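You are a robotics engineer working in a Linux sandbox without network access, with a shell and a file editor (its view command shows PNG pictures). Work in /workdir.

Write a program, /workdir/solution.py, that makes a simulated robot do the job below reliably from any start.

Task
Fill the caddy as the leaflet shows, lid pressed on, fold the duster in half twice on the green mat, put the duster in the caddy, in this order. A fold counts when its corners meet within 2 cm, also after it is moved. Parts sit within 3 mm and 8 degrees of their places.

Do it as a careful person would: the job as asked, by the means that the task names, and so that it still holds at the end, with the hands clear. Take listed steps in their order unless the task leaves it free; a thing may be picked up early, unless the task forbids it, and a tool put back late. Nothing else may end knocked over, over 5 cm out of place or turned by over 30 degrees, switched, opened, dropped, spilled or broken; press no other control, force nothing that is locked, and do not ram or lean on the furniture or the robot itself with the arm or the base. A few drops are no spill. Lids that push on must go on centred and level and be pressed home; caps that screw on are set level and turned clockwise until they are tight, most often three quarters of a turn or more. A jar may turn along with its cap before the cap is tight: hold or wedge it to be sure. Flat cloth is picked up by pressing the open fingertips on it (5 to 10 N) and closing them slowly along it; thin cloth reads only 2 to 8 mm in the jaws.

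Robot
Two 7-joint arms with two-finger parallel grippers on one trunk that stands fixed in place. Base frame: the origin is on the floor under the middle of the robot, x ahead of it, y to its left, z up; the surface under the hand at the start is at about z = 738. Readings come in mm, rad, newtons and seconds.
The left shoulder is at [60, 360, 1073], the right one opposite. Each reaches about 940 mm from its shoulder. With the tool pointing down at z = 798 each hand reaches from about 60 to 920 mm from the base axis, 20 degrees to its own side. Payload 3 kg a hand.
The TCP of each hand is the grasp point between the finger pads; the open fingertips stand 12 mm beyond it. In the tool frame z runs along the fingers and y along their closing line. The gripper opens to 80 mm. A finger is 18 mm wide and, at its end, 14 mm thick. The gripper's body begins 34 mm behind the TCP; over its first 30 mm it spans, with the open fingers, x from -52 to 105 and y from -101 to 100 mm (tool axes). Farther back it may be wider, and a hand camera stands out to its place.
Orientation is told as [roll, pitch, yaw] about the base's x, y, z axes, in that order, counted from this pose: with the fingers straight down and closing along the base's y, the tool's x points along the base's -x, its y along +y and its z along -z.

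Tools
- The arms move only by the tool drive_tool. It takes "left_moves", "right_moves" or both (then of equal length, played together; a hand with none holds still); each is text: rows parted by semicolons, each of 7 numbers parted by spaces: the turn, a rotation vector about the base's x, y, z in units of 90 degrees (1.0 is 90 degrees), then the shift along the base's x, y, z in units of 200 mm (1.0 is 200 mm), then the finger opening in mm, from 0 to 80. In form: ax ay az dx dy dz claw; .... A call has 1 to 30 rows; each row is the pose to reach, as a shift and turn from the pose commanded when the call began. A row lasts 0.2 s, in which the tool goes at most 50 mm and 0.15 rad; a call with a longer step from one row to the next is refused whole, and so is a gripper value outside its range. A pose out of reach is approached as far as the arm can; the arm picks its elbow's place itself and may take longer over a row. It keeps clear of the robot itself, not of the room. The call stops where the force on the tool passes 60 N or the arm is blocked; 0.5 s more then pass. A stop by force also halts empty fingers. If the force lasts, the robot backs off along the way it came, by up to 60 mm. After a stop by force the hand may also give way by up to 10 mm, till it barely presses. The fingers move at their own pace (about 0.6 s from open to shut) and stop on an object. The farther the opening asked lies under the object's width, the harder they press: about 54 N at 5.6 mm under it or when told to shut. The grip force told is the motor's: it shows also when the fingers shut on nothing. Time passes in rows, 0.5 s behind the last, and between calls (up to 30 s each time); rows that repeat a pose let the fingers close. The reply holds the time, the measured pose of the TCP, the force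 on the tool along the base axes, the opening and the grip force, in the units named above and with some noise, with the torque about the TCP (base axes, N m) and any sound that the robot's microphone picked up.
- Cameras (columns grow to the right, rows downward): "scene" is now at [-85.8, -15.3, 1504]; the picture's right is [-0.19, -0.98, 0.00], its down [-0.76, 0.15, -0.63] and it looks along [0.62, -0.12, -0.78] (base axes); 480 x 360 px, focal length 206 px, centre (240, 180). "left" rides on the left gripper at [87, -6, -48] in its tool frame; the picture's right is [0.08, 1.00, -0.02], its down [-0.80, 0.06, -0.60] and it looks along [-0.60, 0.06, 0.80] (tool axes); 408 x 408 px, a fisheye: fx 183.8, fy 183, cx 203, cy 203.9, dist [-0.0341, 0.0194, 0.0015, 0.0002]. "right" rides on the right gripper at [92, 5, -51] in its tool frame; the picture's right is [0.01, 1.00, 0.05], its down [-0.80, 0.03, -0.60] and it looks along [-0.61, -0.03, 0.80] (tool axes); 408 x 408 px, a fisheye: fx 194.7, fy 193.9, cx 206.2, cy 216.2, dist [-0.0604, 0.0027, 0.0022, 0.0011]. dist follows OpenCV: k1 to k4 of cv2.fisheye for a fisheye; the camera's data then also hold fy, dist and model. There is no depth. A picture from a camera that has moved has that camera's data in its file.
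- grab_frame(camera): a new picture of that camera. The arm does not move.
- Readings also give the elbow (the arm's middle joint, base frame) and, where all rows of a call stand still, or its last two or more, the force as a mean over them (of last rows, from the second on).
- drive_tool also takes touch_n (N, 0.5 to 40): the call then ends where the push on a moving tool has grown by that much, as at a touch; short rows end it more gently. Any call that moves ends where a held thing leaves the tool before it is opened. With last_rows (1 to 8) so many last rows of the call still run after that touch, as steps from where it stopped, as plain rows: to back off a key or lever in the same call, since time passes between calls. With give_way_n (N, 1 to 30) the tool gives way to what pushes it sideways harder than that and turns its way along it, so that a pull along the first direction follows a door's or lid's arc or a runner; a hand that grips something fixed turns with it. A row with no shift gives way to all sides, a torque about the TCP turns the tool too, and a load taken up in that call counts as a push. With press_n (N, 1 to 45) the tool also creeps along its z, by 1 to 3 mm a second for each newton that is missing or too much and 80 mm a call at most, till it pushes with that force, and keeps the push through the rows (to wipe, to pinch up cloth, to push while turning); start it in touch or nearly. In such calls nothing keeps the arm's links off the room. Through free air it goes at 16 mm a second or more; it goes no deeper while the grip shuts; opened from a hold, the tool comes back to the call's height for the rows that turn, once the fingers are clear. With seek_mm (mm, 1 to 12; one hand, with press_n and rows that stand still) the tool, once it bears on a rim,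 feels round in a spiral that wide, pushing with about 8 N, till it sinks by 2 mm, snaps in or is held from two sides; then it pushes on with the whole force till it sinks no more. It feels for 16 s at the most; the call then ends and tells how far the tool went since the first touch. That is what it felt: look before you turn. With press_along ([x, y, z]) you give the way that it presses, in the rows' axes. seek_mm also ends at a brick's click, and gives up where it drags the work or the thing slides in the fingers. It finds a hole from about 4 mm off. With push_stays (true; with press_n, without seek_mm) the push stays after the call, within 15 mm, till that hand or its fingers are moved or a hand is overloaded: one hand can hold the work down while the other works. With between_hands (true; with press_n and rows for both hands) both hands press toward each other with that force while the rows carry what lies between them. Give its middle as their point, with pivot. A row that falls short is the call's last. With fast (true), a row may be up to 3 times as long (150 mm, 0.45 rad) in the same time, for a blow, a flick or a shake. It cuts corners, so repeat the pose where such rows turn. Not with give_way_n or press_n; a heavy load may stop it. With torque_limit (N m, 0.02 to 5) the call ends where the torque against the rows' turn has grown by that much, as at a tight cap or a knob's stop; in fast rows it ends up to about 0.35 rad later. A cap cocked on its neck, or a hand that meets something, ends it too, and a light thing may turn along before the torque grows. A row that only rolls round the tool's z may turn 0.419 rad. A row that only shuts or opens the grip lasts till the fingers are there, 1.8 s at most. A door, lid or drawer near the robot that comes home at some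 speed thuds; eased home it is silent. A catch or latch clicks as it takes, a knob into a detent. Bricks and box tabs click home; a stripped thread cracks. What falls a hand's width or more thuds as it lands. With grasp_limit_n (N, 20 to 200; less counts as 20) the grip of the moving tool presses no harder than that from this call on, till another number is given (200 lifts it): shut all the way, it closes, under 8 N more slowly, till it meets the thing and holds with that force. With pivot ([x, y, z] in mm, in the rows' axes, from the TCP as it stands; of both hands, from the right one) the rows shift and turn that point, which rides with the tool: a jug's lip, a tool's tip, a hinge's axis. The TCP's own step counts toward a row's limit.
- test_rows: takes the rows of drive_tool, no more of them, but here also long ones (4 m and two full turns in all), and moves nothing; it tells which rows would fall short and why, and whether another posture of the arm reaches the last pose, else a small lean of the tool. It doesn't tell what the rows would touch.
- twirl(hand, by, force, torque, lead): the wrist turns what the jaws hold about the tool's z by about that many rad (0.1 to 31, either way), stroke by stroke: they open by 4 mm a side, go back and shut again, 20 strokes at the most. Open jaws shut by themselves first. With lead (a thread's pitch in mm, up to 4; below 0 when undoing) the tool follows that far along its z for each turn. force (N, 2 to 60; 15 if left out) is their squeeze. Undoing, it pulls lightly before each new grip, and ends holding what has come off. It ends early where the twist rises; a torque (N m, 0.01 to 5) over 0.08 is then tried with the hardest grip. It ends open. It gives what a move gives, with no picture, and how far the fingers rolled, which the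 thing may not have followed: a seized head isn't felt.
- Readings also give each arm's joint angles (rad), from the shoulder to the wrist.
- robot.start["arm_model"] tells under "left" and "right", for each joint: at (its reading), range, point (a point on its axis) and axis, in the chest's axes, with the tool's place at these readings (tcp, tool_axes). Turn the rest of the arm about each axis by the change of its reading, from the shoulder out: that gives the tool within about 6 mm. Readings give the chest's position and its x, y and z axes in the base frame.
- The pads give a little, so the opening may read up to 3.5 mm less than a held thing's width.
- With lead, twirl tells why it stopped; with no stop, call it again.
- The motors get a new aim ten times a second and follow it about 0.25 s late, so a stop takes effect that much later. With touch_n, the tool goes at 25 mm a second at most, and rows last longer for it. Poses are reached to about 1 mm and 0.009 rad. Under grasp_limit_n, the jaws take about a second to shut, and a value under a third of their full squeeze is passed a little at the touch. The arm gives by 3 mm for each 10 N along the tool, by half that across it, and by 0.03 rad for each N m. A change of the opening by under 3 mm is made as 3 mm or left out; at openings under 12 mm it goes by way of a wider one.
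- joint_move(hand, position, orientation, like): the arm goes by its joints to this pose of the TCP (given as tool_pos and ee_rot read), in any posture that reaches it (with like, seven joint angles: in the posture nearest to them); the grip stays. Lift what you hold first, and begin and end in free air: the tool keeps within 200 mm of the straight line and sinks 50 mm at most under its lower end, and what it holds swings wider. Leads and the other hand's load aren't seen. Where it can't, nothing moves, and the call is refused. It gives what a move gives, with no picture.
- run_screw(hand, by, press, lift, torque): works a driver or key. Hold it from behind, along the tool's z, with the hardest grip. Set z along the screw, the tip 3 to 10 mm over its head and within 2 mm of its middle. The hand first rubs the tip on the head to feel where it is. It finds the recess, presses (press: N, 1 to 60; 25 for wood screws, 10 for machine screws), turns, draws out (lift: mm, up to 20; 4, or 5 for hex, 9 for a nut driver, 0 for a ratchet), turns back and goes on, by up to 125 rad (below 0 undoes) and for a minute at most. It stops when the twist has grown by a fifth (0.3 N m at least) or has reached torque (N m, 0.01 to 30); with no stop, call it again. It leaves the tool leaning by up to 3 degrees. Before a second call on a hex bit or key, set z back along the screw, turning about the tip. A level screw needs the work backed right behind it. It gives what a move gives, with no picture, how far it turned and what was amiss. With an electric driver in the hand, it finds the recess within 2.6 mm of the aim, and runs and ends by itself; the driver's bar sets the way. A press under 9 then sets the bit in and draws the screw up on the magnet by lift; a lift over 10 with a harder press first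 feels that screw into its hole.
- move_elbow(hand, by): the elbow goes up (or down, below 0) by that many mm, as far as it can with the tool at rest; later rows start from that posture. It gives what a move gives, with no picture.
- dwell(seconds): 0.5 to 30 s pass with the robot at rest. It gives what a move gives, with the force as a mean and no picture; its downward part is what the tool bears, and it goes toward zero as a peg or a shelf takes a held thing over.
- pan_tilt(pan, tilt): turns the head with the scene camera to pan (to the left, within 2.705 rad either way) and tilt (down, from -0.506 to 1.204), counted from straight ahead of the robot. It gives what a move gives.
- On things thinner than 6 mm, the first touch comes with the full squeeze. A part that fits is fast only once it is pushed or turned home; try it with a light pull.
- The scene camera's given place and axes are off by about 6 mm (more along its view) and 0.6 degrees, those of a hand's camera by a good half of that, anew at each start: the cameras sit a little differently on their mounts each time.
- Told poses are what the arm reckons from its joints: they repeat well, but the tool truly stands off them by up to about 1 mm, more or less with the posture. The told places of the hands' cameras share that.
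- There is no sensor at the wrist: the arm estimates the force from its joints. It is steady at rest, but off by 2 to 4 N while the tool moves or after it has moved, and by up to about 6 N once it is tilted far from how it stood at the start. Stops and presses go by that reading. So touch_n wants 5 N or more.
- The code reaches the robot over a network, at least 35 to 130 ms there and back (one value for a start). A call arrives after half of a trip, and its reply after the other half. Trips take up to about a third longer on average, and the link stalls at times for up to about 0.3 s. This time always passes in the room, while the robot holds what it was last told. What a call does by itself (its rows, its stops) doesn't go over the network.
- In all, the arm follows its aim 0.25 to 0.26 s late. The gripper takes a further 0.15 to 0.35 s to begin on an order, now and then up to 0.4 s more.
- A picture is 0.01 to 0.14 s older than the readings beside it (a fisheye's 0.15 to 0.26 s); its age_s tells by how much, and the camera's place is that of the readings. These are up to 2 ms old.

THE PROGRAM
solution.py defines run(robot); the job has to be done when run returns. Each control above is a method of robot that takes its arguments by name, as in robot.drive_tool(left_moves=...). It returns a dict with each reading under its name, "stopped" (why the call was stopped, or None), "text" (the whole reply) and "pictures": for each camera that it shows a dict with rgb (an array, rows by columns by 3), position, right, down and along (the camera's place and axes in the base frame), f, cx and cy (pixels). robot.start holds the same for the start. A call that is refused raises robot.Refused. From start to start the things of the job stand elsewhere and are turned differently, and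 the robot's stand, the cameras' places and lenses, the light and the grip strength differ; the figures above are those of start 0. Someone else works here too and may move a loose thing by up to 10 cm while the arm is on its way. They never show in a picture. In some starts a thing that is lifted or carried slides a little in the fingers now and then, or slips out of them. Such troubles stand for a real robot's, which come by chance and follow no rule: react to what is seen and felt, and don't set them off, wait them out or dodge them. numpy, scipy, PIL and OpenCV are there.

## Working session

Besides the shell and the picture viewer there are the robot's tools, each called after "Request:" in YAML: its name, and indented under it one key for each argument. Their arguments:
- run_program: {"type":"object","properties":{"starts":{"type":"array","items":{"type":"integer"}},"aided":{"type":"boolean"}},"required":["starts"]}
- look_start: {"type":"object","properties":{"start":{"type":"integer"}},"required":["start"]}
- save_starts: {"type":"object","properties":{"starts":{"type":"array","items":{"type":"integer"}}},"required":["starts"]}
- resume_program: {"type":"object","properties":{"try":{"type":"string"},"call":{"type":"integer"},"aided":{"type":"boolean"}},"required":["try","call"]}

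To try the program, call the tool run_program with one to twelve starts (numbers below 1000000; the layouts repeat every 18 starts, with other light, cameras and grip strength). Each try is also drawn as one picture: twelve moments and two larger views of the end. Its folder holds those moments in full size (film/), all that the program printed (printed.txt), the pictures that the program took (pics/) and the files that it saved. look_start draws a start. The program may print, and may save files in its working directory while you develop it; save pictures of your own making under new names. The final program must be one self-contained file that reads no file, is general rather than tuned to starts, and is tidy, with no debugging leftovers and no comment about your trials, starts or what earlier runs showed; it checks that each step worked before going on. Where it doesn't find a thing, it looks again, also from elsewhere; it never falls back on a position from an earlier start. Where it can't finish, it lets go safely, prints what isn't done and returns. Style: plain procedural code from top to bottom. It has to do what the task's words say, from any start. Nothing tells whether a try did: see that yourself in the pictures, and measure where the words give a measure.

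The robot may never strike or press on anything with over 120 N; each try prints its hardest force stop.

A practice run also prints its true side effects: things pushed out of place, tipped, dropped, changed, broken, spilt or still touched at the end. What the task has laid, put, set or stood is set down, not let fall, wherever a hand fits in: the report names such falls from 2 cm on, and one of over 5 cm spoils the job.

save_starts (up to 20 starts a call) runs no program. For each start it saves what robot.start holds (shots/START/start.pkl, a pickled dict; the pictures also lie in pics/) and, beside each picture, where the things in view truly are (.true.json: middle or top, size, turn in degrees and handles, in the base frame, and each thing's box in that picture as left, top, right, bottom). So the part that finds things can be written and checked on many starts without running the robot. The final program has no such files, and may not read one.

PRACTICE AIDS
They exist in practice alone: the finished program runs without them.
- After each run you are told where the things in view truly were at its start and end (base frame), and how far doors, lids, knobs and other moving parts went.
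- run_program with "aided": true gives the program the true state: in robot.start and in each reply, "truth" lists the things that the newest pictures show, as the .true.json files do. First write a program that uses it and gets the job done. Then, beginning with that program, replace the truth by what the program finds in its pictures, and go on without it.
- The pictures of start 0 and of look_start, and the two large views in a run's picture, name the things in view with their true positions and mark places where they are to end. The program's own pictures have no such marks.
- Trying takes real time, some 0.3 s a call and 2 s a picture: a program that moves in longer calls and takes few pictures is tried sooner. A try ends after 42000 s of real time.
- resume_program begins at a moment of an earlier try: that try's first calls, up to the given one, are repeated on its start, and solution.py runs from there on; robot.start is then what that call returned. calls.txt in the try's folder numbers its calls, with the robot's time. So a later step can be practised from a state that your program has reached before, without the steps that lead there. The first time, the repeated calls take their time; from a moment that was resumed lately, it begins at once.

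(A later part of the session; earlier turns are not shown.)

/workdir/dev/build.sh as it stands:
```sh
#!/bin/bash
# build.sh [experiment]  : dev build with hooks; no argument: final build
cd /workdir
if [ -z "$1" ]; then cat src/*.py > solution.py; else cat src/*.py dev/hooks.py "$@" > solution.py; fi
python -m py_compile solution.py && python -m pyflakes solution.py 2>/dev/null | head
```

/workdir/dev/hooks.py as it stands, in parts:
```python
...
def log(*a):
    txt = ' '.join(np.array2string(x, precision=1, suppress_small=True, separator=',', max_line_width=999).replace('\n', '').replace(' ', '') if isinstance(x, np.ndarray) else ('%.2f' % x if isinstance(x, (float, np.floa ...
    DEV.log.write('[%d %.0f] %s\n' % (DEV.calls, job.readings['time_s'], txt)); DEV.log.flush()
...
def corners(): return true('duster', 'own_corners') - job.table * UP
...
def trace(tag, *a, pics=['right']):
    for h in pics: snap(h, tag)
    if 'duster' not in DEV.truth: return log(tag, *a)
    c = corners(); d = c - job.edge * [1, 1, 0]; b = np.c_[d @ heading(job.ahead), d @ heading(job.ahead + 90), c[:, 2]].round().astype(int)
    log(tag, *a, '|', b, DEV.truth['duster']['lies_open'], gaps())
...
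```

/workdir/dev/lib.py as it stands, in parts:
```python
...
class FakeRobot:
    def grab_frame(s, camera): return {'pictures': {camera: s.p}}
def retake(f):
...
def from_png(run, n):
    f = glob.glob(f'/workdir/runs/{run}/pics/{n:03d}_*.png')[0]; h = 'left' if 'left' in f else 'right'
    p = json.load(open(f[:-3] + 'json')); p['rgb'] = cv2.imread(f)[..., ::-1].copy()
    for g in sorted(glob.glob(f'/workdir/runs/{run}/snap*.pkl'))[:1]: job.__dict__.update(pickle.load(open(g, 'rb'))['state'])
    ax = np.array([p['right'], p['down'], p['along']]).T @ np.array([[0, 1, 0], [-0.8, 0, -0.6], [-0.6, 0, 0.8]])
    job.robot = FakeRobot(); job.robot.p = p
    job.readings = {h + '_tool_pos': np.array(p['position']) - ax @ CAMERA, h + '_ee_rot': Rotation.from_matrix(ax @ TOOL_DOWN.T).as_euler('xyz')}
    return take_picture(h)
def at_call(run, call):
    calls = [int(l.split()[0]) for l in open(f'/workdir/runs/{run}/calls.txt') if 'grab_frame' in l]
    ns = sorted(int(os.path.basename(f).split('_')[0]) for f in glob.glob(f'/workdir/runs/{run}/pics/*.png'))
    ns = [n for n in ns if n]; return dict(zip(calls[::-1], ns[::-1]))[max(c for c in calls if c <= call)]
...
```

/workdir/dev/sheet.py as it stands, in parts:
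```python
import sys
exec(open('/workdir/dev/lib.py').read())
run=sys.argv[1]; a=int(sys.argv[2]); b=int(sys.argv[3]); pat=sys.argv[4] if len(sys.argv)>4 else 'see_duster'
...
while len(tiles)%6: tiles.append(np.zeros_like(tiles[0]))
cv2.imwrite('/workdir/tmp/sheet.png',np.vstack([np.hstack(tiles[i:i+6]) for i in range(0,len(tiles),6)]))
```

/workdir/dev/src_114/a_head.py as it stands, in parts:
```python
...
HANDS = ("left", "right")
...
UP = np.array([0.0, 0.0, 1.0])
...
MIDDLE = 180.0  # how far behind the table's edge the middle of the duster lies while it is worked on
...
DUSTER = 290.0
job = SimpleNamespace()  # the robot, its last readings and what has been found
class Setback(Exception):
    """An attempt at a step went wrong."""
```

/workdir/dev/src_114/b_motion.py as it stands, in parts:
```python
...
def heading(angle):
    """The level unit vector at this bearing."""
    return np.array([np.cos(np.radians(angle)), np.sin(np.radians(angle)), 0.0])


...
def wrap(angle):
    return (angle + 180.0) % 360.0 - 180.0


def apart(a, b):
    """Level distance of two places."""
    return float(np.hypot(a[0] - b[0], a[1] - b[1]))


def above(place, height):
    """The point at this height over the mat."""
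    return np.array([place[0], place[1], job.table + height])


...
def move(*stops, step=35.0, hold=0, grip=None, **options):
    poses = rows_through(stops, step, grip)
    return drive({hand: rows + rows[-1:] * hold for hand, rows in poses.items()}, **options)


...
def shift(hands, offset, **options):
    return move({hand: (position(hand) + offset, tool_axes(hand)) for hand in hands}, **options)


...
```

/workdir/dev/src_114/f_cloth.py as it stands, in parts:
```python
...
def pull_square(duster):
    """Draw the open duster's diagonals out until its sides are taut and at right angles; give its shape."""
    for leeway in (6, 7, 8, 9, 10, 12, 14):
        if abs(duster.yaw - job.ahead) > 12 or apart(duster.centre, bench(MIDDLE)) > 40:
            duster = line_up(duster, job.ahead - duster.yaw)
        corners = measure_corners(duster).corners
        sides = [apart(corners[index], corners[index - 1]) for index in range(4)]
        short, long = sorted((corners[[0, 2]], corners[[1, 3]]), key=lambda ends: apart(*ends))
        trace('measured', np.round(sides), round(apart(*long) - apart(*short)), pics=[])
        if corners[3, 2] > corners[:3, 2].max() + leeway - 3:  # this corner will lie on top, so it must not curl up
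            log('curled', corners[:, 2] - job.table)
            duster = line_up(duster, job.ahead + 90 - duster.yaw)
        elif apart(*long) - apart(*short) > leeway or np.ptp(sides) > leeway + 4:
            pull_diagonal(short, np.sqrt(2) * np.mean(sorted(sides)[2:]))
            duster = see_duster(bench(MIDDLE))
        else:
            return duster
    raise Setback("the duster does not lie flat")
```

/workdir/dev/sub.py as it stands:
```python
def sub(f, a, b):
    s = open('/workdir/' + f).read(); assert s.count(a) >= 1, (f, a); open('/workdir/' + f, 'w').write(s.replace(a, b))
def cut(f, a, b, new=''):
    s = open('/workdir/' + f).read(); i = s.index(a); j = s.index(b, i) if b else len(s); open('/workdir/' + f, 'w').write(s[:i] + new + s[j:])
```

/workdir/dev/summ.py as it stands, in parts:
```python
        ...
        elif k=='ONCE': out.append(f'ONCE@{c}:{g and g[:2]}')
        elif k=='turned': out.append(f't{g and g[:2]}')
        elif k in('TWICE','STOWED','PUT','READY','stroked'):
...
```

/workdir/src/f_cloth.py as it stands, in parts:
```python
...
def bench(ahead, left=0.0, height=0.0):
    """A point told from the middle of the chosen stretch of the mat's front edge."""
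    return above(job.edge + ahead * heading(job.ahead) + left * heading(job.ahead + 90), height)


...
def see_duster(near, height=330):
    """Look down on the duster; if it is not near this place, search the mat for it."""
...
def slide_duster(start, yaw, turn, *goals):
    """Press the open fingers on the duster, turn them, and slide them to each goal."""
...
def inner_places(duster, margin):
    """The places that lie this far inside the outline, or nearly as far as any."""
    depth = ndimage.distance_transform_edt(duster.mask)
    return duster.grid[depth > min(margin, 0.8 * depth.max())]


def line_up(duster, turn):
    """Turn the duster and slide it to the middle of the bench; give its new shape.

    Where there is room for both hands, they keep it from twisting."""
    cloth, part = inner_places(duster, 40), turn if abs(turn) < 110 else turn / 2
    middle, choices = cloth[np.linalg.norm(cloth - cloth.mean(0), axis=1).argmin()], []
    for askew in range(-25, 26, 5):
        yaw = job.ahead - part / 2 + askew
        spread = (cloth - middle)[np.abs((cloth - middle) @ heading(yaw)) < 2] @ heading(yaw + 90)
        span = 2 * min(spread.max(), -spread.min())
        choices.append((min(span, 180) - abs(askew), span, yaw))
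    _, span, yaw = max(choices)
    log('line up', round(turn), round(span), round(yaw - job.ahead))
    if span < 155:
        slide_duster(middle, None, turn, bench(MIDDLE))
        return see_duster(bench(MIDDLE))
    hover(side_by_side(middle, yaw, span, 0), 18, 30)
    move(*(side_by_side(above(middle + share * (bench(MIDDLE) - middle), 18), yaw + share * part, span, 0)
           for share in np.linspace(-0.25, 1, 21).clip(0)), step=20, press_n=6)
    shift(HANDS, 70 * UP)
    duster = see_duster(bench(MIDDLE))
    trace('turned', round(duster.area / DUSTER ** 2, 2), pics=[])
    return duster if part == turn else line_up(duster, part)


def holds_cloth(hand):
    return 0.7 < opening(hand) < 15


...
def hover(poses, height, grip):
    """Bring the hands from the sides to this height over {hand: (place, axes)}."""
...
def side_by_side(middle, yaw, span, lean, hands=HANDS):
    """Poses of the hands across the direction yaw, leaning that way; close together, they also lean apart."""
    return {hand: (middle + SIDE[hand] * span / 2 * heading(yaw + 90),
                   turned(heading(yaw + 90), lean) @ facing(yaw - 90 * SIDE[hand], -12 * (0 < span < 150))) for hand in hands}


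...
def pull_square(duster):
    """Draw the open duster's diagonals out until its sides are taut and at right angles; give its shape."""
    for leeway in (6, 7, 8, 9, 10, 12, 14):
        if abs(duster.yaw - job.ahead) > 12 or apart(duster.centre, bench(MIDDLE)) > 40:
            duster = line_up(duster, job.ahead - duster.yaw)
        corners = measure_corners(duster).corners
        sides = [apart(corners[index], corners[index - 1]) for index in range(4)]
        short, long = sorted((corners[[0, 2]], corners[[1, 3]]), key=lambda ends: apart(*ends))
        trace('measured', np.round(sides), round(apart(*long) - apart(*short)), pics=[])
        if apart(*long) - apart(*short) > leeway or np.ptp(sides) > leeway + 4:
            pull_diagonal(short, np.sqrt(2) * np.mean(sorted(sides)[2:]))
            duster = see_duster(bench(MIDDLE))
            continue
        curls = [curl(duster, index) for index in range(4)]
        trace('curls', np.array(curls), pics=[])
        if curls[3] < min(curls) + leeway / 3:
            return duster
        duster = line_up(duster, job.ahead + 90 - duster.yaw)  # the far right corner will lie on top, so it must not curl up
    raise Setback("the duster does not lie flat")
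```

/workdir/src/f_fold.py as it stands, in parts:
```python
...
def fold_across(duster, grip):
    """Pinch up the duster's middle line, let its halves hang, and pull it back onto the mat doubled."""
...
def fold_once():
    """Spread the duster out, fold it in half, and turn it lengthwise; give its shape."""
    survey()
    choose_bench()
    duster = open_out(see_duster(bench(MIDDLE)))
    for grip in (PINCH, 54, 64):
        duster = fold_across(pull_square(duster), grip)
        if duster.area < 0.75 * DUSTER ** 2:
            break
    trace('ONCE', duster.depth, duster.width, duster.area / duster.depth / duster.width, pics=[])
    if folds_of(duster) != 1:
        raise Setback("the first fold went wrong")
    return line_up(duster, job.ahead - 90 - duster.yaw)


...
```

```bash
cd /workdir && cp dev/src_114/f_cloth.py dev/src_114/f_fold.py src/ && cat > tmp/e.py <<'EOF'
exec(open('dev/sub.py').read())
cut('src/f_cloth.py','def line_up(','def holds_cloth','''def line_up(duster, turn):
    """Turn the duster and slide it to the middle of the bench; give its new shape.

    Where there is room for both hands on it, they keep it from twisting."""
    cloth, part = inner_places(duster, 40), turn if abs(turn) < 110 else turn / 2
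    middle, yaw = cloth[np.linalg.norm(cloth - cloth.mean(0), axis=1).argmin()], job.ahead - part / 2
    spread = (cloth - middle)[np.abs((cloth - middle) @ heading(yaw)) < 2] @ heading(yaw + 90)
    span = 2 * min(spread.max(), -spread.min())
    log('line up', round(turn), round(span))
    if span < 160:
        slide_duster(middle, duster.yaw + 90 * (duster.depth > duster.width) if part == turn else None, turn, bench(MIDDLE))
        return see_duster(bench(MIDDLE))
    hover(side_by_side(middle, yaw, span, 0), 18, 30)
    move(*(side_by_side(above(middle + share * (bench(MIDDLE) - middle), 18), yaw + share * part, span, 0)
           for share in np.linspace(-0.25, 1, 21).clip(0)), step=20, press_n=6)
    shift(HANDS, 70 * UP)
    duster = see_duster(bench(MIDDLE))
    trace('turned', round(duster.area / DUSTER ** 2, 2), pics=[])
    return duster if part == turn else line_up(duster, part)


''')
sub('src/f_cloth.py','(0 < span < 150)','(0 < span < 240)')
cut('src/f_cloth.py','        if corners[3, 2] >','apart(*long) - apart(*short) > leeway','        if ')
sub('src/f_cloth.py','''    raise Setback("the duster does not lie flat")
''','''    raise Setback("the duster does not lie flat")


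def lay_out(duster):
    """Pull the open duster square, and turn its flattest corner to the far right, to end on top; give its shape."""
    duster = pull_square(duster)
    lowest = (duster.corners[:, 2] - [0, 0, 0, 2]).argmin()
    log('heights', duster.corners[:, 2] - job.table)
    return duster if lowest == 3 else pull_square(line_up(duster, wrap(job.ahead + 270 - 90 * lowest - duster.yaw)))
''')
sub('src/f_fold.py','fold_across(pull_square(duster), grip)','fold_across(lay_out(duster), grip)')
EOF
python tmp/e.py && dev/build.sh dev/x_cloth.py && sed -n '/^def pull_square/,/^def lay_out/p' src/f_cloth.py; grep -l "other arm" runs/*/log.txt; grep -h "blocked" runs/0[7-9]*/log.txt runs/1*/log.txt | cut -c1-170
```

```text
def pull_square(duster):
    """Draw the open duster's diagonals out until its sides are taut and at right angles; give its shape."""
    for leeway in (6, 7, 8, 9, 10, 12, 14):
        if abs(duster.yaw - job.ahead) > 12 or apart(duster.centre, bench(MIDDLE)) > 40:
            duster = line_up(duster, job.ahead - duster.yaw)
        corners = measure_corners(duster).corners
        sides = [apart(corners[index], corners[index - 1]) for index in range(4)]
        short, long = sorted((corners[[0, 2]], corners[[1, 3]]), key=lambda ends: apart(*ends))
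        trace('measured', np.round(sides), round(apart(*long) - apart(*short)), pics=[])
        if apart(*long) - apart(*short) > leeway or np.ptp(sides) > leeway + 4:
            pull_diagonal(short, np.sqrt(2) * np.mean(sorted(sides)[2:]))
            duster = see_duster(bench(MIDDLE))
        else:
            return duster
    raise Setback("the duster does not lie flat")


def lay_out(duster):
runs/091_start149/log.txt
runs/096_start149/log.txt
runs/104_start169/log.txt
runs/109_start177/log.txt
runs/115_start202/log.txt
[389 644] STOP arrive<carry<fold_over stopped in row 4 (left hand): the arm was blocked (arm near the other arm); the commanded pose is now the meas
[389 646] SETBACK fold_duster stopped in row 4 (left hand): the arm was blocked (arm near the other arm); the commanded 
[390 646] STOP empty_hands<persist stopped in row 13 (left hand): the arm was blocked (arm near the other arm); the commanded pose is now the mea
[275 885] STOP shift<line_up<fold_once stopped in row 2 (left hand): the arm was blocked (forearm on the other arm); the commanded pose is now the me
```

```bash
cd /workdir && sed -n '156,180p' runs/114_start196/calls.txt | tr '\n' ';'; cat > tmp/c.py <<'EOF'
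exec(open('/workdir/dev/lib.py').read())
run='114_start196'
calls=[int(l.split()[0]) for l in open(f'/workdir/runs/{run}/calls.txt') if 'grab_frame' in l and 158<int(l.split()[0])<228]
print(calls)
tiles=[]
for c in calls:
    n=at_call(run,c); f=glob.glob(f'/workdir/runs/{run}/pics/{n:03d}_*.png')[0]; im=cv2.resize(cv2.imread(f),(300,300)); cv2.putText(im,str(c)+f[-9:-4],(2,14),0,0.5,(255,255,255)); tiles.append(im)
tiles=tiles[:4]+tiles[-4:]
cv2.imwrite('/workdir/tmp/sheet.png',np.vstack([np.hstack(tiles[:4]),np.hstack(tiles[4:])]))
EOF
python tmp/c.py
```

```text
156 223.0 s grab_frame;157 223.1 s grab_frame;158 225.5 s drive_tool;159 228.0 s test_rows;160 231.2 s drive_tool;161 231.4 s grab_frame;162 233.4 s drive_tool;163 233.6 s test_rows;164 238.5 s drive_tool;165 238.7 s grab_frame;166 238.8 s test_rows;167 243.7 s drive_tool;168 245.5 s drive_tool;169 247.1 s drive_tool;170 247.3 s test_rows;171 252.2 s drive_tool;172 253.8 s drive_tool;173 255.0 s drive_tool;174 256.4 s drive_tool;175 260.7 s drive_tool;176 260.8 s test_rows;177 264.9 s drive_tool;178 265.0 s grab_frame;179 266.5 s drive_tool;180 267.3 s drive_tool;[161, 165, 178, 185, 188, 189, 191, 192, 194, 195, 197, 198, 202, 206, 219, 227]
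```

View /workdir/tmp/sheet.png

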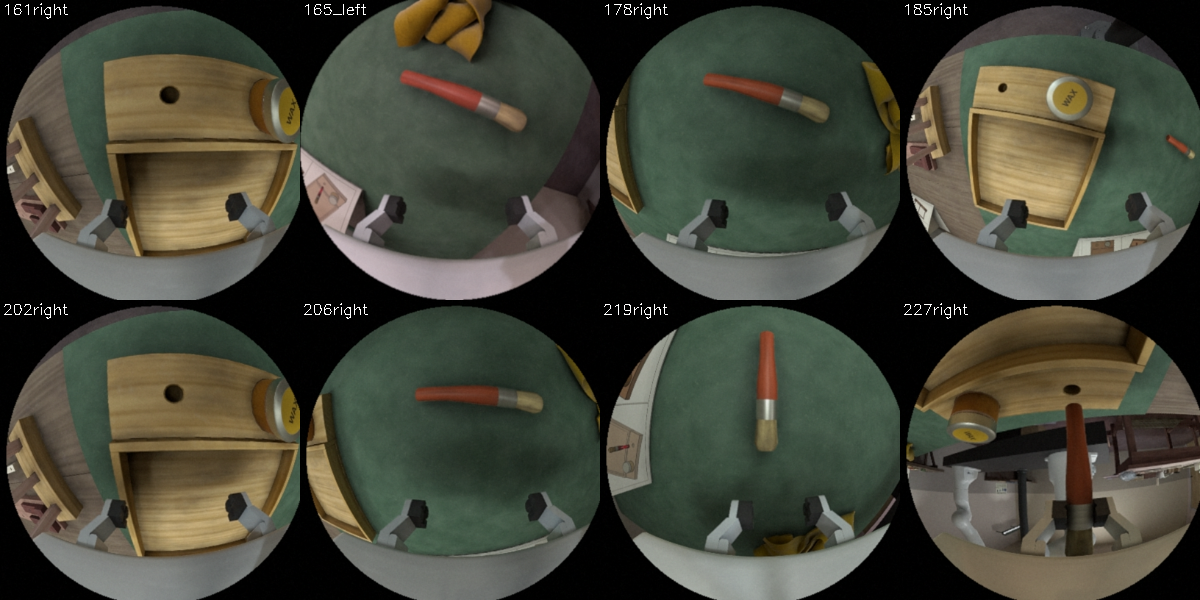

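Request:
resume_program:
  try: "114_start196"
  call: 238
  aided: true

```text
start 196: the program ran to its end; ended at 905 s after 287 calls; force stops 0; side effects: none; picture: runs/116_start196/film.png
truly, at the start (base frame, mm): wax tin middle [648.0, -63.0, 757.0], turned 142.0 degrees; wax brush middle [678.0, 169.0, 746.0], turned 164.0 degrees; tin lid middle [698.0, 20.0, 742.0], turned 146.0 degrees; duster middle [543.0, 117.0, 754.0], its own corners [[642.0, 167.0, 738.0], [638.0, 95.0, 751.0], [471.0, 103.0, 737.0], [520.0, 213.0, 737.0]], 24% lying open; green mat top [698.0, -147.0, 736.0], turned -97.0 degrees; caddy top [574.0, -455.0, 742.0], turned -106.0 degrees; caddy middle [538.0, -444.0, 752.0], turned -106.0 degrees; ladder rung middle [495.0, -675.0, 835.0], turned -85.0 degrees; ladder rung middle [439.0, -681.0, 835.0], turned -85.0 degrees; ladder rung middle [383.0, -686.0, 835.0], turned -85.0 degrees
truly, at the end (base frame, mm): wax tin middle [443.0, -371.0, 769.0], turned 131.0 degrees; wax brush middle [415.0, -471.0, 803.0], turned -173.0 degrees; tin lid middle [443.0, -371.0, 789.0], turned 145.0 degrees; duster middle [577.0, -463.0, 748.0], its own corners [[533.0, -384.0, 753.0], [534.0, -384.0, 751.0], [532.0, -378.0, 750.0], [534.0, -378.0, 746.0]], 26% lying open; green mat top [698.0, -147.0, 736.0], turned -97.0 degrees; caddy top [576.0, -457.0, 742.0], turned -106.0 degrees; caddy middle [539.0, -447.0, 752.0], turned -106.0 degrees; ladder rung middle [495.0, -675.0, 835.0], turned -85.0 degrees; ladder rung middle [439.0, -681.0, 835.0], turned -85.0 degrees; ladder rung middle [383.0, -686.0, 835.0], turned -85.0 degrees; rung stand middle [439.0, -681.0, 750.0], turned 5.0 degrees
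```

Request:
resume_program:
  try: "114_start202"
  call: 244
  aided: true

```text
start 202: the program ran to its end; ended at 1100 s after 393 calls; force stops 0; side effects: none; picture: runs/117_start202/film.png
truly, at the start (base frame, mm): wax tin middle [678.0, -187.0, 757.0], turned 179.0 degrees; wax brush middle [609.0, 47.0, 746.0], turned 157.0 degrees; tin lid middle [693.0, -3.0, 742.0], turned -31.0 degrees; duster middle [422.0, -33.0, 752.0], its own corners [[473.0, 18.0, 737.0], [527.0, -35.0, 750.0], [360.0, -32.0, 737.0], [348.0, 37.0, 737.0]], 25% lying open; green mat top [592.0, -269.0, 736.0], turned -104.0 degrees; caddy top [427.0, -528.0, 742.0], turned -84.0 degrees; caddy middle [389.0, -532.0, 752.0], turned -84.0 degrees; waxing caddy leaflet middle [817.0, -337.0, 863.0], turned -104.0 degrees
truly, at the end (base frame, mm): wax tin middle [272.0, -499.0, 770.0], turned -161.0 degrees; wax brush middle [283.0, -602.0, 803.0], turned -121.0 degrees; tin lid middle [272.0, -499.0, 789.0], turned -55.0 degrees; duster middle [430.0, -534.0, 745.0], its own corners [[360.0, -478.0, 749.0], [359.0, -472.0, 746.0], [362.0, -472.0, 745.0], [361.0, -470.0, 743.0]], 26% lying open; green mat top [592.0, -269.0, 736.0], turned -104.0 degrees; caddy top [426.0, -529.0, 742.0], turned -84.0 degrees; caddy middle [389.0, -533.0, 752.0], turned -84.0 degrees; ladder rung middle [375.0, -767.0, 836.0], turned -104.0 degrees
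```

```bash
cd /workdir && python dev/summ.py 116; python dev/summ.py 117; grep -h "line up\|heights" runs/11[67]*/log.txt | tr '\n' ' '
```

```text
196: .52 t[170,201] .60 .96 sk4(1) sk4(8) t[285,290] t[287,288] sk4(8) p(44 6.5 2.7) ONCE@164:[8,10] strip[7,10] sc(35 2.7 2.5)=[3,10] TWICE@221:8/3 READY@260:8/4 sc(42 4.2)=8 l(4.2) way135,0,0,0 c1.14 STOWED@285:9/6
202: .42 .65 t[115,218] t[115,217] .90 t[229,258] .91 sk17(17) sk5(6) sk12(11) sk6(6) t[275,289] sk6(5) sk9(10) sk4(2) p(44 2.4 2.4) ONCE@261:[2,5] strip[2,5] sc(35 2.8 2.8)=[2,3] TWICE@324:5/4 READY@363:7/4 sc(35 4.2)=10 l(4.2) way135,0,0,0 c0.93 STOWED@391:10/8
[28 380] line up -180 37 [46 422] line up 90 174 [63 463] line up 163 127 [115 558] heights [8.7,5.8,11.4,19.2] [115 558] line up 177 297 [123 580] line up 88 312 [164 674] line up -89 93 [221 791] line up 134 89 [24 362] line up -180 50 [43 413] line up 90 78 [61 461] line up -152 167 [69 482] line up -76 186 [87 532] line up 91 281 [177 696] heights [7.4,11.7,5.2,8.9] [177 696] line up 98 284 [261 851] line up -90 92 [324 980] line up 137 81 
```

```bash
cd /workdir && ls runs | tail -3 && sed -i "s/elif k=='turned': out.append(f't{g and g\[:2\]}')/elif k=='turned': out.append('t')/" dev/summ.py && dev/build.sh dev/x_full.py && grep -c "def lay_out" solution.py && tail -12 solution.py
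```

```text
115_start202
116_start196
117_start202
1
def in_bench(c): d = c - job.edge; return np.c_[d @ heading(job.ahead), d @ heading(job.ahead + 90), d[:, 2]].round().astype(int)
def run(robot):
    try:
        dev_begin(robot); DEV.keep = False; DEV.limit = 800
        persist(find_caddy, 3)
        for step in (seat_tin, close_tin, stand_brush): persist(step, 7)
        DEV.keep = True; snap('right', 'filled'); log('FILLED', job.scale); DEV.short = 1
        DEV.limit = job.readings['time_s'] + 1000
        persist(fold_once, 3); persist(fold_again, 2); persist(stow_duster, 2); log('DONE')
    except Exception as e:
        log('CRASH', traceback.format_exc()[-600:])
    DEV.keep = True; snap('right', 'end')
```

Request:
run_program:
  starts: [197,198,199,200,201,203,204,205,206,207,208,213]
  aided: true

```text
start 197: the program ran to its end; ended at 1085 s after 629 calls; force stops 0; side effects: none; picture: runs/118_start197/film.png
truly, at the start (base frame, mm): wax tin middle [659.0, 151.0, 763.0], turned -3.0 degrees; wax brush middle [672.0, 280.0, 753.0], turned 14.0 degrees; tin lid middle [737.0, 314.0, 749.0], turned -15.0 degrees; duster middle [529.0, 208.0, 762.0], its own corners [[579.0, 247.0, 745.0], [627.0, 206.0, 759.0], [449.0, 179.0, 745.0], [446.0, 217.0, 745.0]], 24% lying open; green mat top [760.0, -25.0, 744.0], turned -85.0 degrees; caddy top [681.0, -349.0, 750.0], turned -101.0 degrees; caddy middle [647.0, -342.0, 758.0], turned -101.0 degrees
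truly, at the end (base frame, mm): wax tin middle [555.0, -281.0, 774.0], turned 1.0 degrees; wax brush middle [538.0, -374.0, 805.0], turned 22.0 degrees; tin lid middle [555.0, -281.0, 793.0], turned -14.0 degrees; duster middle [678.0, -352.0, 754.0], its own corners [[630.0, -275.0, 760.0], [631.0, -272.0, 754.0], [632.0, -272.0, 753.0], [632.0, -276.0, 751.0]], 25% lying open; green mat top [760.0, -25.0, 744.0], turned -85.0 degrees; caddy top [681.0, -349.0, 750.0], turned -101.0 degrees; ladder rung middle [599.0, -575.0, 843.0], turned -85.0 degrees; ladder rung middle [654.0, -570.0, 843.0], turned -85.0 degrees; ladder rung middle [710.0, -566.0, 843.0], turned -85.0 degrees; caddy middle [647.0, -342.0, 758.0], turned -101.0 degrees; rung stand middle [654.0, -570.0, 758.0], turned 5.0 degrees

start 198: the program ran to its end; ended at 836 s after 502 calls; force stops 0; side effects: none; picture: runs/118_start198/film.png
truly, at the start (base frame, mm): wax tin middle [774.0, 75.0, 757.0], turned 113.0 degrees; wax brush middle [653.0, 184.0, 747.0], turned 169.0 degrees; tin lid middle [744.0, 258.0, 743.0], turned 63.0 degrees; duster middle [500.0, 203.0, 754.0], its own corners [[593.0, 241.0, 739.0], [589.0, 159.0, 752.0], [394.0, 193.0, 738.0], [473.0, 301.0, 738.0]], 27% lying open; green mat top [699.0, -129.0, 738.0], turned -92.0 degrees; caddy top [583.0, -429.0, 743.0], turned -85.0 degrees; caddy middle [548.0, -432.0, 752.0], turned -85.0 degrees; waxing caddy leaflet middle [848.0, -241.0, 865.0], turned -85.0 degrees
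truly, at the end (base frame, mm): wax tin middle [437.0, -399.0, 769.0], turned 116.0 degrees; wax brush middle [446.0, -497.0, 800.0], turned 27.0 degrees; tin lid middle [437.0, -399.0, 787.0], turned 64.0 degrees; duster middle [584.0, -435.0, 749.0], its own corners [[520.0, -368.0, 746.0], [520.0, -367.0, 744.0], [518.0, -375.0, 750.0], [519.0, -372.0, 748.0]], 25% lying open; green mat top [699.0, -129.0, 738.0], turned -92.0 degrees; caddy top [580.0, -429.0, 743.0], turned -84.0 degrees; ladder rung middle [466.0, -655.0, 848.0], turned -92.0 degrees; ladder rung middle [529.0, -657.0, 848.0], turned -92.0 degrees; caddy middle [545.0, -433.0, 752.0], turned -84.0 degrees; ladder rung middle [591.0, -660.0, 848.0], turned -92.0 degrees; rung stand middle [529.0, -657.0, 753.0], turned -2.0 degrees

start 199: the program ran to its end; ended at 809 s after 485 calls; force stops 0; side effects: none; picture: runs/118_start199/film.png
truly, at the start (base frame, mm): wax tin middle [677.0, 106.0, 757.0], turned 119.0 degrees; wax brush middle [596.0, 254.0, 746.0], turned 179.0 degrees; tin lid middle [503.0, 366.0, 743.0], turned -170.0 degrees; duster middle [439.0, 126.0, 755.0], its own corners [[479.0, 187.0, 738.0], [534.0, 129.0, 741.0], [382.0, 115.0, 738.0], [344.0, 155.0, 738.0]], 24% lying open; green mat top [699.0, -45.0, 737.0], turned -82.0 degrees; caddy top [637.0, -374.0, 743.0], turned -86.0 degrees; caddy middle [602.0, -376.0, 752.0], turned -86.0 degrees; ladder rung middle [628.0, -596.0, 840.0], turned -82.0 degrees; ladder rung middle [686.0, -588.0, 840.0], turned -82.0 degrees; waxing caddy leaflet middle [896.0, 37.0, 864.0], turned -72.0 degrees; ladder rung middle [571.0, -605.0, 840.0], turned -82.0 degrees
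truly, at the end (base frame, mm): wax tin middle [496.0, -344.0, 768.0], turned 121.0 degrees; wax brush middle [503.0, -440.0, 799.0], turned 39.0 degrees; tin lid middle [496.0, -344.0, 786.0], turned -131.0 degrees; duster middle [641.0, -382.0, 746.0], its own corners [[573.0, -320.0, 745.0], [571.0, -322.0, 744.0], [574.0, -324.0, 748.0], [575.0, -320.0, 747.0]], 26% lying open; green mat top [699.0, -45.0, 737.0], turned -82.0 degrees; caddy top [638.0, -376.0, 743.0], turned -86.0 degrees; ladder rung middle [571.0, -605.0, 840.0], turned -82.0 degrees; ladder rung middle [628.0, -596.0, 840.0], turned -82.0 degrees; caddy middle [604.0, -378.0, 752.0], turned -86.0 degrees; ladder rung middle [686.0, -588.0, 840.0], turned -82.0 degrees; rung stand middle [628.0, -596.0, 752.0], turned 8.0 degrees

start 200: the program ran to its end; ended at 963 s after 547 calls; force stops 0; side effects: none; picture: runs/118_start200/film.png
truly, at the start (base frame, mm): wax tin middle [842.0, 411.0, 758.0], turned -158.0 degrees; wax brush middle [590.0, 329.0, 747.0], turned -174.0 degrees; tin lid middle [625.0, 64.0, 744.0], turned 73.0 degrees; duster middle [459.0, 223.0, 757.0], its own corners [[517.0, 317.0, 741.0], [543.0, 257.0, 745.0], [449.0, 238.0, 789.0], [349.0, 249.0, 739.0]], 22% lying open; green mat top [725.0, 42.0, 738.0], turned -75.0 degrees; caddy top [698.0, -294.0, 744.0], turned -78.0 degrees; caddy middle [664.0, -301.0, 753.0], turned -78.0 degrees
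truly, at the end (base frame, mm): wax tin middle [553.0, -286.0, 769.0], turned -145.0 degrees; wax brush middle [576.0, -380.0, 800.0], turned 52.0 degrees; tin lid middle [553.0, -286.0, 787.0], turned 78.0 degrees; duster middle [703.0, -307.0, 748.0], its own corners [[629.0, -256.0, 750.0], [628.0, -252.0, 748.0], [631.0, -250.0, 747.0], [632.0, -252.0, 745.0]], 25% lying open; green mat top [725.0, 42.0, 738.0], turned -75.0 degrees; caddy top [699.0, -296.0, 744.0], turned -77.0 degrees; ladder rung middle [659.0, -528.0, 842.0], turned -75.0 degrees; ladder rung middle [716.0, -513.0, 842.0], turned -75.0 degrees; ladder rung middle [773.0, -498.0, 842.0], turned -75.0 degrees; caddy middle [665.0, -304.0, 753.0], turned -77.0 degrees; rung stand middle [716.0, -513.0, 753.0], turned 15.0 degrees

start 201: the program ran to its end; ended at 820 s after 455 calls; force stops 0; side effects: none; picture: runs/118_start201/film.png
truly, at the start (base frame, mm): wax tin middle [849.0, 59.0, 763.0], turned 62.0 degrees; wax brush middle [763.0, 132.0, 752.0], turned 160.0 degrees; tin lid middle [697.0, -116.0, 748.0], turned 44.0 degrees; duster middle [610.0, 118.0, 758.0], its own corners [[712.0, 151.0, 743.0], [697.0, 80.0, 765.0], [496.0, 85.0, 743.0], [575.0, 209.0, 743.0]], 26% lying open; green mat top [758.0, -185.0, 742.0], turned -101.0 degrees; caddy top [640.0, -460.0, 748.0], turned -103.0 degrees; caddy middle [603.0, -451.0, 758.0], turned -103.0 degrees
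truly, at the end (base frame, mm): wax tin middle [501.0, -378.0, 776.0], turned 82.0 degrees; wax brush middle [476.0, -483.0, 810.0], turned 22.0 degrees; tin lid middle [501.0, -378.0, 796.0], turned 40.0 degrees; duster middle [639.0, -462.0, 754.0], its own corners [[590.0, -382.0, 751.0], [588.0, -384.0, 751.0], [589.0, -390.0, 763.0], [596.0, -385.0, 760.0]], 25% lying open; green mat top [758.0, -185.0, 742.0], turned -101.0 degrees; caddy top [640.0, -460.0, 748.0], turned -103.0 degrees; ladder rung middle [448.0, -668.0, 839.0], turned -101.0 degrees; caddy middle [603.0, -451.0, 758.0], turned -103.0 degrees; ladder rung middle [561.0, -687.0, 847.0], turned -72.0 degrees; ladder rung middle [504.0, -706.0, 847.0], turned -72.0 degrees

start 203: the program ran to its end; ended at 907 s after 493 calls; force stops 0; side effects: none; picture: runs/118_start203/film.png
truly, at the start (base frame, mm): wax tin middle [673.0, 106.0, 755.0], turned 174.0 degrees; wax brush middle [559.0, 245.0, 743.0], turned -154.0 degrees; tin lid middle [783.0, 326.0, 740.0], turned 39.0 degrees; duster middle [474.0, 113.0, 750.0], its own corners [[538.0, 211.0, 735.0], [567.0, 152.0, 756.0], [413.0, 39.0, 735.0], [387.0, 166.0, 735.0]], 26% lying open; green mat top [782.0, 21.0, 734.0], turned -56.0 degrees; caddy top [898.0, -287.0, 740.0], turned -54.0 degrees; caddy middle [868.0, -309.0, 749.0], turned -54.0 degrees
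truly, at the end (base frame, mm): wax tin middle [751.0, -337.0, 767.0], turned -166.0 degrees; wax brush middle [811.0, -421.0, 800.0], turned 55.0 degrees; tin lid middle [751.0, -337.0, 786.0], turned 124.0 degrees; duster middle [916.0, -289.0, 744.0], its own corners [[898.0, -197.0, 742.0], [895.0, -198.0, 741.0], [891.0, -201.0, 745.0], [893.0, -195.0, 743.0]], 26% lying open; green mat top [782.0, 21.0, 734.0], turned -56.0 degrees; caddy top [898.0, -287.0, 740.0], turned -54.0 degrees

start 204: the program ran to its end; ended at 942 s after 538 calls; force stops 0; side effects: none; picture: runs/118_start204/film.png
truly, at the start (base frame, mm): wax tin middle [706.0, 62.0, 757.0], turned -147.0 degrees; wax brush middle [740.0, 178.0, 746.0], turned 3.0 degrees; tin lid middle [887.0, 116.0, 742.0], turned -8.0 degrees; duster middle [587.0, 98.0, 753.0], its own corners [[691.0, 126.0, 737.0], [692.0, 27.0, 737.0], [520.0, 129.0, 760.0], [506.0, 218.0, 739.0]], 31% lying open; green mat top [771.0, -138.0, 736.0], turned -96.0 degrees; caddy top [646.0, -425.0, 743.0], turned -79.0 degrees; caddy middle [611.0, -432.0, 752.0], turned -79.0 degrees; waxing caddy leaflet middle [921.0, -266.0, 868.0], turned -94.0 degrees
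truly, at the end (base frame, mm): wax tin middle [497.0, -408.0, 769.0], turned 151.0 degrees; wax brush middle [515.0, -507.0, 801.0], turned -6.0 degrees; tin lid middle [497.0, -408.0, 787.0], turned 29.0 degrees; duster middle [651.0, -427.0, 746.0], its own corners [[573.0, -381.0, 748.0], [571.0, -374.0, 747.0], [575.0, -374.0, 745.0], [574.0, -374.0, 743.0]], 26% lying open; green mat top [771.0, -138.0, 736.0], turned -96.0 degrees; caddy top [647.0, -426.0, 743.0], turned -79.0 degrees; ladder rung middle [513.0, -650.0, 836.0], turned -96.0 degrees; ladder rung middle [569.0, -656.0, 836.0], turned -96.0 degrees; caddy middle [611.0, -433.0, 752.0], turned -79.0 degrees; ladder rung middle [625.0, -661.0, 836.0], turned -96.0 degrees; rung stand middle [569.0, -656.0, 751.0], turned -6.0 degrees

start 205: the program ran to its end; ended at 1070 s after 637 calls; force stops 1, the hardest at 67 N; side effects: none; picture: runs/118_start205/film.png
truly, at the start (base frame, mm): wax tin middle [528.0, 79.0, 754.0], turned 141.0 degrees; wax brush middle [574.0, 293.0, 744.0], turned 172.0 degrees; tin lid middle [811.0, 321.0, 740.0], turned 24.0 degrees; duster middle [414.0, 208.0, 752.0], its own corners [[457.0, 262.0, 736.0], [508.0, 205.0, 748.0], [330.0, 180.0, 736.0], [374.0, 290.0, 736.0]], 22% lying open; green mat top [635.0, -18.0, 735.0], turned -89.0 degrees; caddy top [571.0, -303.0, 741.0], turned -83.0 degrees; caddy middle [536.0, -307.0, 749.0], turned -83.0 degrees; waxing caddy leaflet middle [806.0, -32.0, 860.0], turned -94.0 degrees
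truly, at the end (base frame, mm): wax tin middle [432.0, -282.0, 766.0], turned 135.0 degrees; wax brush middle [446.0, -379.0, 798.0], turned 23.0 degrees; tin lid middle [432.0, -282.0, 784.0], turned 92.0 degrees; duster middle [581.0, -312.0, 744.0], its own corners [[511.0, -262.0, 747.0], [508.0, -252.0, 745.0], [509.0, -253.0, 743.0], [516.0, -254.0, 741.0]], 26% lying open; green mat top [635.0, -18.0, 735.0], turned -89.0 degrees; caddy top [578.0, -305.0, 741.0], turned -81.0 degrees; ladder rung middle [490.0, -554.0, 838.0], turned -89.0 degrees; ladder rung middle [432.0, -555.0, 838.0], turned -89.0 degrees; ladder rung middle [548.0, -553.0, 838.0], turned -89.0 degrees; caddy middle [543.0, -310.0, 749.0], turned -81.0 degrees; rung stand middle [490.0, -554.0, 749.0], turned 1.0 degrees

start 206: the program ran to its end; ended at 1091 s after 624 calls; force stops 0; side effects: none; picture: runs/118_start206/film.png
truly, at the start (base frame, mm): wax tin middle [735.0, 284.0, 755.0], turned 65.0 degrees; wax brush middle [624.0, 268.0, 745.0], turned 8.0 degrees; tin lid middle [856.0, 320.0, 741.0], turned 71.0 degrees; duster middle [484.0, 256.0, 754.0], its own corners [[562.0, 300.0, 736.0], [580.0, 221.0, 747.0], [412.0, 252.0, 737.0], [437.0, 340.0, 737.0]], 23% lying open; green mat top [684.0, -43.0, 735.0], turned -90.0 degrees; caddy top [596.0, -329.0, 741.0], turned -98.0 degrees; waxing caddy leaflet middle [902.0, -58.0, 858.0], turned -89.0 degrees; caddy middle [560.0, -324.0, 750.0], turned -98.0 degrees
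truly, at the end (base frame, mm): wax tin middle [461.0, -263.0, 767.0], turned 52.0 degrees; wax brush middle [446.0, -362.0, 799.0], turned 160.0 degrees; tin lid middle [461.0, -263.0, 786.0], turned 72.0 degrees; duster middle [597.0, -330.0, 745.0], its own corners [[536.0, -265.0, 748.0], [533.0, -262.0, 747.0], [538.0, -257.0, 744.0], [540.0, -258.0, 742.0]], 26% lying open; green mat top [684.0, -43.0, 735.0], turned -90.0 degrees; caddy top [596.0, -330.0, 741.0], turned -99.0 degrees; ladder rung middle [470.0, -577.0, 841.0], turned -90.0 degrees; ladder rung middle [530.0, -577.0, 841.0], turned -90.0 degrees; ladder rung middle [589.0, -578.0, 841.0], turned -90.0 degrees; caddy middle [561.0, -324.0, 750.0], turned -99.0 degrees; rung stand middle [530.0, -577.0, 750.0], turned 0.0 degrees

start 207: the program ran to its end; ended at 851 s after 474 calls; force stops 0; side effects: none; picture: runs/118_start207/film.png
truly, at the start (base frame, mm): wax tin middle [799.0, 217.0, 771.0], turned 64.0 degrees; wax brush middle [712.0, 328.0, 761.0], turned 12.0 degrees; tin lid middle [919.0, 406.0, 757.0], turned 69.0 degrees; duster middle [577.0, 325.0, 770.0], its own corners [[663.0, 383.0, 753.0], [668.0, 295.0, 763.0], [507.0, 305.0, 753.0], [541.0, 417.0, 753.0]], 24% lying open; green mat top [793.0, 21.0, 752.0], turned -86.0 degrees; caddy top [739.0, -259.0, 758.0], turned -78.0 degrees
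truly, at the end (base frame, mm): wax tin middle [598.0, -240.0, 782.0], turned 87.0 degrees; wax brush middle [616.0, -334.0, 812.0], turned 16.0 degrees; tin lid middle [598.0, -240.0, 800.0], turned 62.0 degrees; duster middle [745.0, -253.0, 762.0], its own corners [[666.0, -207.0, 764.0], [667.0, -204.0, 762.0], [667.0, -204.0, 760.0], [671.0, -202.0, 759.0]], 26% lying open; green mat top [793.0, 21.0, 752.0], turned -86.0 degrees; caddy top [739.0, -257.0, 758.0], turned -79.0 degrees; ladder rung middle [614.0, -526.0, 863.0], turned -86.0 degrees; ladder rung middle [677.0, -522.0, 863.0], turned -86.0 degrees; ladder rung middle [739.0, -518.0, 863.0], turned -86.0 degrees; rung stand middle [677.0, -522.0, 768.0], turned 4.0 degrees; caddy middle [706.0, -264.0, 766.0], turned -79.0 degrees

start 208: the program ran to its end; ended at 1019 s after 590 calls; force stops 0; side effects: none; picture: runs/118_start208/film.png
truly, at the start (base frame, mm): wax tin middle [824.0, 336.0, 772.0], turned -36.0 degrees; wax brush middle [622.0, 233.0, 760.0], turned 173.0 degrees; tin lid middle [799.0, 179.0, 756.0], turned -146.0 degrees; duster middle [461.0, 161.0, 769.0], its own corners [[516.0, 231.0, 751.0], [550.0, 148.0, 762.0], [403.0, 149.0, 751.0], [389.0, 234.0, 751.0]], 21% lying open; green mat top [692.0, -75.0, 751.0], turned -88.0 degrees; caddy top [613.0, -346.0, 757.0], turned -72.0 degrees; caddy middle [577.0, -357.0, 766.0], turned -72.0 degrees; waxing caddy leaflet middle [915.0, -120.0, 875.0], turned -88.0 degrees
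truly, at the end (base frame, mm): wax tin middle [456.0, -347.0, 784.0], turned -21.0 degrees; wax brush middle [488.0, -446.0, 818.0], turned 41.0 degrees; tin lid middle [456.0, -347.0, 804.0], turned -142.0 degrees; duster middle [616.0, -346.0, 762.0], its own corners [[530.0, -305.0, 762.0], [540.0, -307.0, 768.0], [531.0, -305.0, 767.0], [533.0, -306.0, 763.0]], 26% lying open; green mat top [692.0, -75.0, 751.0], turned -88.0 degrees; caddy top [615.0, -346.0, 757.0], turned -73.0 degrees; ladder rung middle [506.0, -618.0, 853.0], turned -88.0 degrees; ladder rung middle [564.0, -616.0, 853.0], turned -88.0 degrees; ladder rung middle [622.0, -614.0, 853.0], turned -88.0 degrees; caddy middle [579.0, -358.0, 766.0], turned -73.0 degrees; rung stand middle [564.0, -616.0, 765.0], turned 2.0 degrees

start 213: the program ran to its end; ended at 904 s after 521 calls; force stops 0; side effects: none; picture: runs/118_start213/film.png
truly, at the start (base frame, mm): wax tin middle [682.0, 60.0, 761.0], turned 41.0 degrees; wax brush middle [565.0, 227.0, 750.0], turned -157.0 degrees; tin lid middle [772.0, 384.0, 746.0], turned -57.0 degrees; duster middle [459.0, 109.0, 756.0], its own corners [[508.0, 204.0, 742.0], [549.0, 133.0, 751.0], [396.0, 77.0, 742.0], [348.0, 111.0, 742.0]], 25% lying open; green mat top [781.0, -5.0, 741.0], turned -58.0 degrees; caddy top [856.0, -287.0, 747.0], turned -41.0 degrees; caddy middle [832.0, -314.0, 756.0], turned -41.0 degrees
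truly, at the end (base frame, mm): wax tin middle [731.0, -366.0, 773.0], turned 87.0 degrees; wax brush middle [807.0, -432.0, 805.0], turned 53.0 degrees; tin lid middle [731.0, -366.0, 792.0], turned 23.0 degrees; duster middle [867.0, -292.0, 751.0], its own corners [[775.0, -289.0, 750.0], [774.0, -291.0, 748.0], [778.0, -297.0, 756.0], [774.0, -290.0, 751.0]], 26% lying open; green mat top [781.0, -5.0, 741.0], turned -58.0 degrees; caddy top [860.0, -286.0, 747.0], turned -41.0 degrees
```

```bash
cd /workdir && python dev/summ.py 118 | sed 's/<STOP@[0-9]* work_fingers<fit_in<put_round[^>]*>/seek/g; s/sc(4[^ ]* [^ ]* l([^ ]* //' | cut -c1-520; grep -h "STOP\|SOUND" runs/118_start205/log.txt | cut -c1-200; grep -h "SOUND" runs/118*/log.txt | cut -d' ' -f4- | sort | uniq -c
```

```text
197: <SETBACK@88 seat_tin the fingers do not hold the part> FILLED@250/365s .51 .60 .79 t .87 sk50(49) sk9(8) sk10(8) sk6(8) t sk9(10) sk15(14) sk2(2) p(44 2.3 2.3) ONCE@502:[2,3] strip[2,4] sc(35 2.8 2.9)=[3,3] TWICE@565:5/2 READY@604:5/3 way135,0,0,0 c0.66 STOWED@627:9/4 DONE
198: seek FILLED@230/338s .58 .71 t t .95 t sk14(15) sk1(2) p(44 2.4 2) ONCE@374:[3,4] strip[2,4] sc(35 2.7 2.4)=[2,4] TWICE@437:9/7 READY@476:9/8 way135,0,0,0 c0.47 STOWED@500:10/8 DONE
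199: seek FILLED@222/324s .44 .57 .94 t sk17(14) sk7(8) p(44 2.8 3.4) ONCE@358:[4,5] strip[5,5] sc(35 2.8 2.8)=[1,5] TWICE@421:8/7 READY@460:7/6 way135,0,0,0 c0.95 STOWED@483:5/4 DONE
200: seek FILLED@207/306s .38 .40 .47 t .57 .71 t .94 sk11(11) sk5(6) t sk5(4) p(44 2.2 2.2) ONCE@420:[4,7] strip[5,6] sc(35 2.8 2.5)=[2,5] TWICE@483:9/8 READY@522:9/8 way135,0,0,0 c1.11 STOWED@545:7/6 DONE
201: seek FILLED@218/319s FELL .53 .74 t t .95 sk0(0) p(44 2.1 2.1) ONCE@330:[5,5] strip[5,7] sc(35 2.7 2.7)=[4,6] TWICE@390:13/4 READY@429:13/4 way135,0,0,0 c0.61 STOWED@453:14/8 DONE
203: seek FILLED@220/353s .56 .78 FELL FELL FELL FELL t SHORT SHORT t .93 sk11(11) sk3(2) p(44 2.2 2.2) ONCE@365:[3,4] strip[3,4] sc(35 2.7 2.7)=[4,5] FELL TWICE@428:8/8 READY@467:8/7 way45,12,10,20 c0.93 STOWED@491:9/8 DONE
204: <STOP@77 arrive<travel<travel_to_best stopped in row 12 (left hand): > <SETBACK@77 seat_tin stopped in row 12 (left hand): the held thing left > FILLED@243/350s .40 .77 t t .96 sk4(4) t t sk5(5) sk4(4) p(44 2.3 2.3) ONCE@410:[1,2] strip[1,2] sc(35 2.7 2.6)=[1,2] TWICE@473:7/5 READY@512:8/6 way135,0,0,0 c0.78 STOWED@536:9/8 DONE
205: <SETBACK@139 close_tin the fingers met something on their way down> <STOP@245 unwind<travel_to_best<look_at stopped (right hand): the forc> FILLED@252/377s .44 .48 .53 .76 FELL FELL t FELL FELL t .88 sk13(12) sk18(18) sk12(8) sk8(9) p(44 2.3 2.3) FELL ONCE@496:[1,9] strip[3,9] SHORT SHORT sc(29 2.8 3.0)=[9,9] TWICE@565:12/11 READY@604:11/11 SHORT SHORT SHORT SHORT FELL sc(29 4.1)=17 l(4.1) way135,0,0,0 c0.77 STOWED@635:11/10 DONE
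206: seek FILLED@220/321s .48 .56 .52 .88 t t .94 sk4(4) sk8(6) sk5(7) t sk5(6) sk8(7) sk4(5) p(44 2.1 2.2) ONCE@494:[4,5] strip[4,5] sc(35 2.5 2.5)=[2,5] TWICE@560:8/7 READY@599:8/6 way135,0,0,0 c0.59 STOWED@622:10/8 DONE
207: FILLED@225/339s .77 .96 sk13(15) sk3(4) p(44 2.3 2.7) ONCE@345:[6,6] strip[5,6] sc(35 2.7 2.3)=[3,6] FELL FELL TWICE@409:9/8 READY@449:9/8 way135,0,0,0 c1.16 STOWED@472:9/7 DONE
208: <SETBACK@79 seat_tin the tin was not found> FILLED@254/367s .30 .33 .36 .72 t t .92 sk18(17) sk1(0) sk7(7) p(44 2.1 2.1) ONCE@460:[4,5] strip[4,5] sc(35 2.7 2.4)=[6,8] TWICE@526:9/8 READY@565:8/8 way135,0,0,0 c0.50 STOWED@588:12/10 DONE
213: <SETBACK@75 seat_tin the fingers do not hold the part> seek FILLED@253/399s .45 .64 .94 t sk30(30) sk5(4) p(44 2.3 2.3) ONCE@393:[2,3] strip[2,2] sc(35 2.9 2.7)=[2,5] TWICE@456:8/8 READY@495:8/7 way135,0,0,0 c0.88 STOWED@519:11/8 DONE
[175 256] SOUND touch_down<fit_in<put_round {'heard': 'snap'}
[245 362] STOP unwind<travel_to_best<look_at stopped (right hand): the force on the tool passed its limit at 67 N (the readings are from after the stop); t
      5 press_down<close_tin<persist {'heard': 'snap'}
      2 press_down<fit_in<put_round {'heard': 'snap'}
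      1 touch_down<fit_in<put_round {'heard': 'snap'}
      4 work_fingers<fit_in<put_round {'heard': 'snap'}
```

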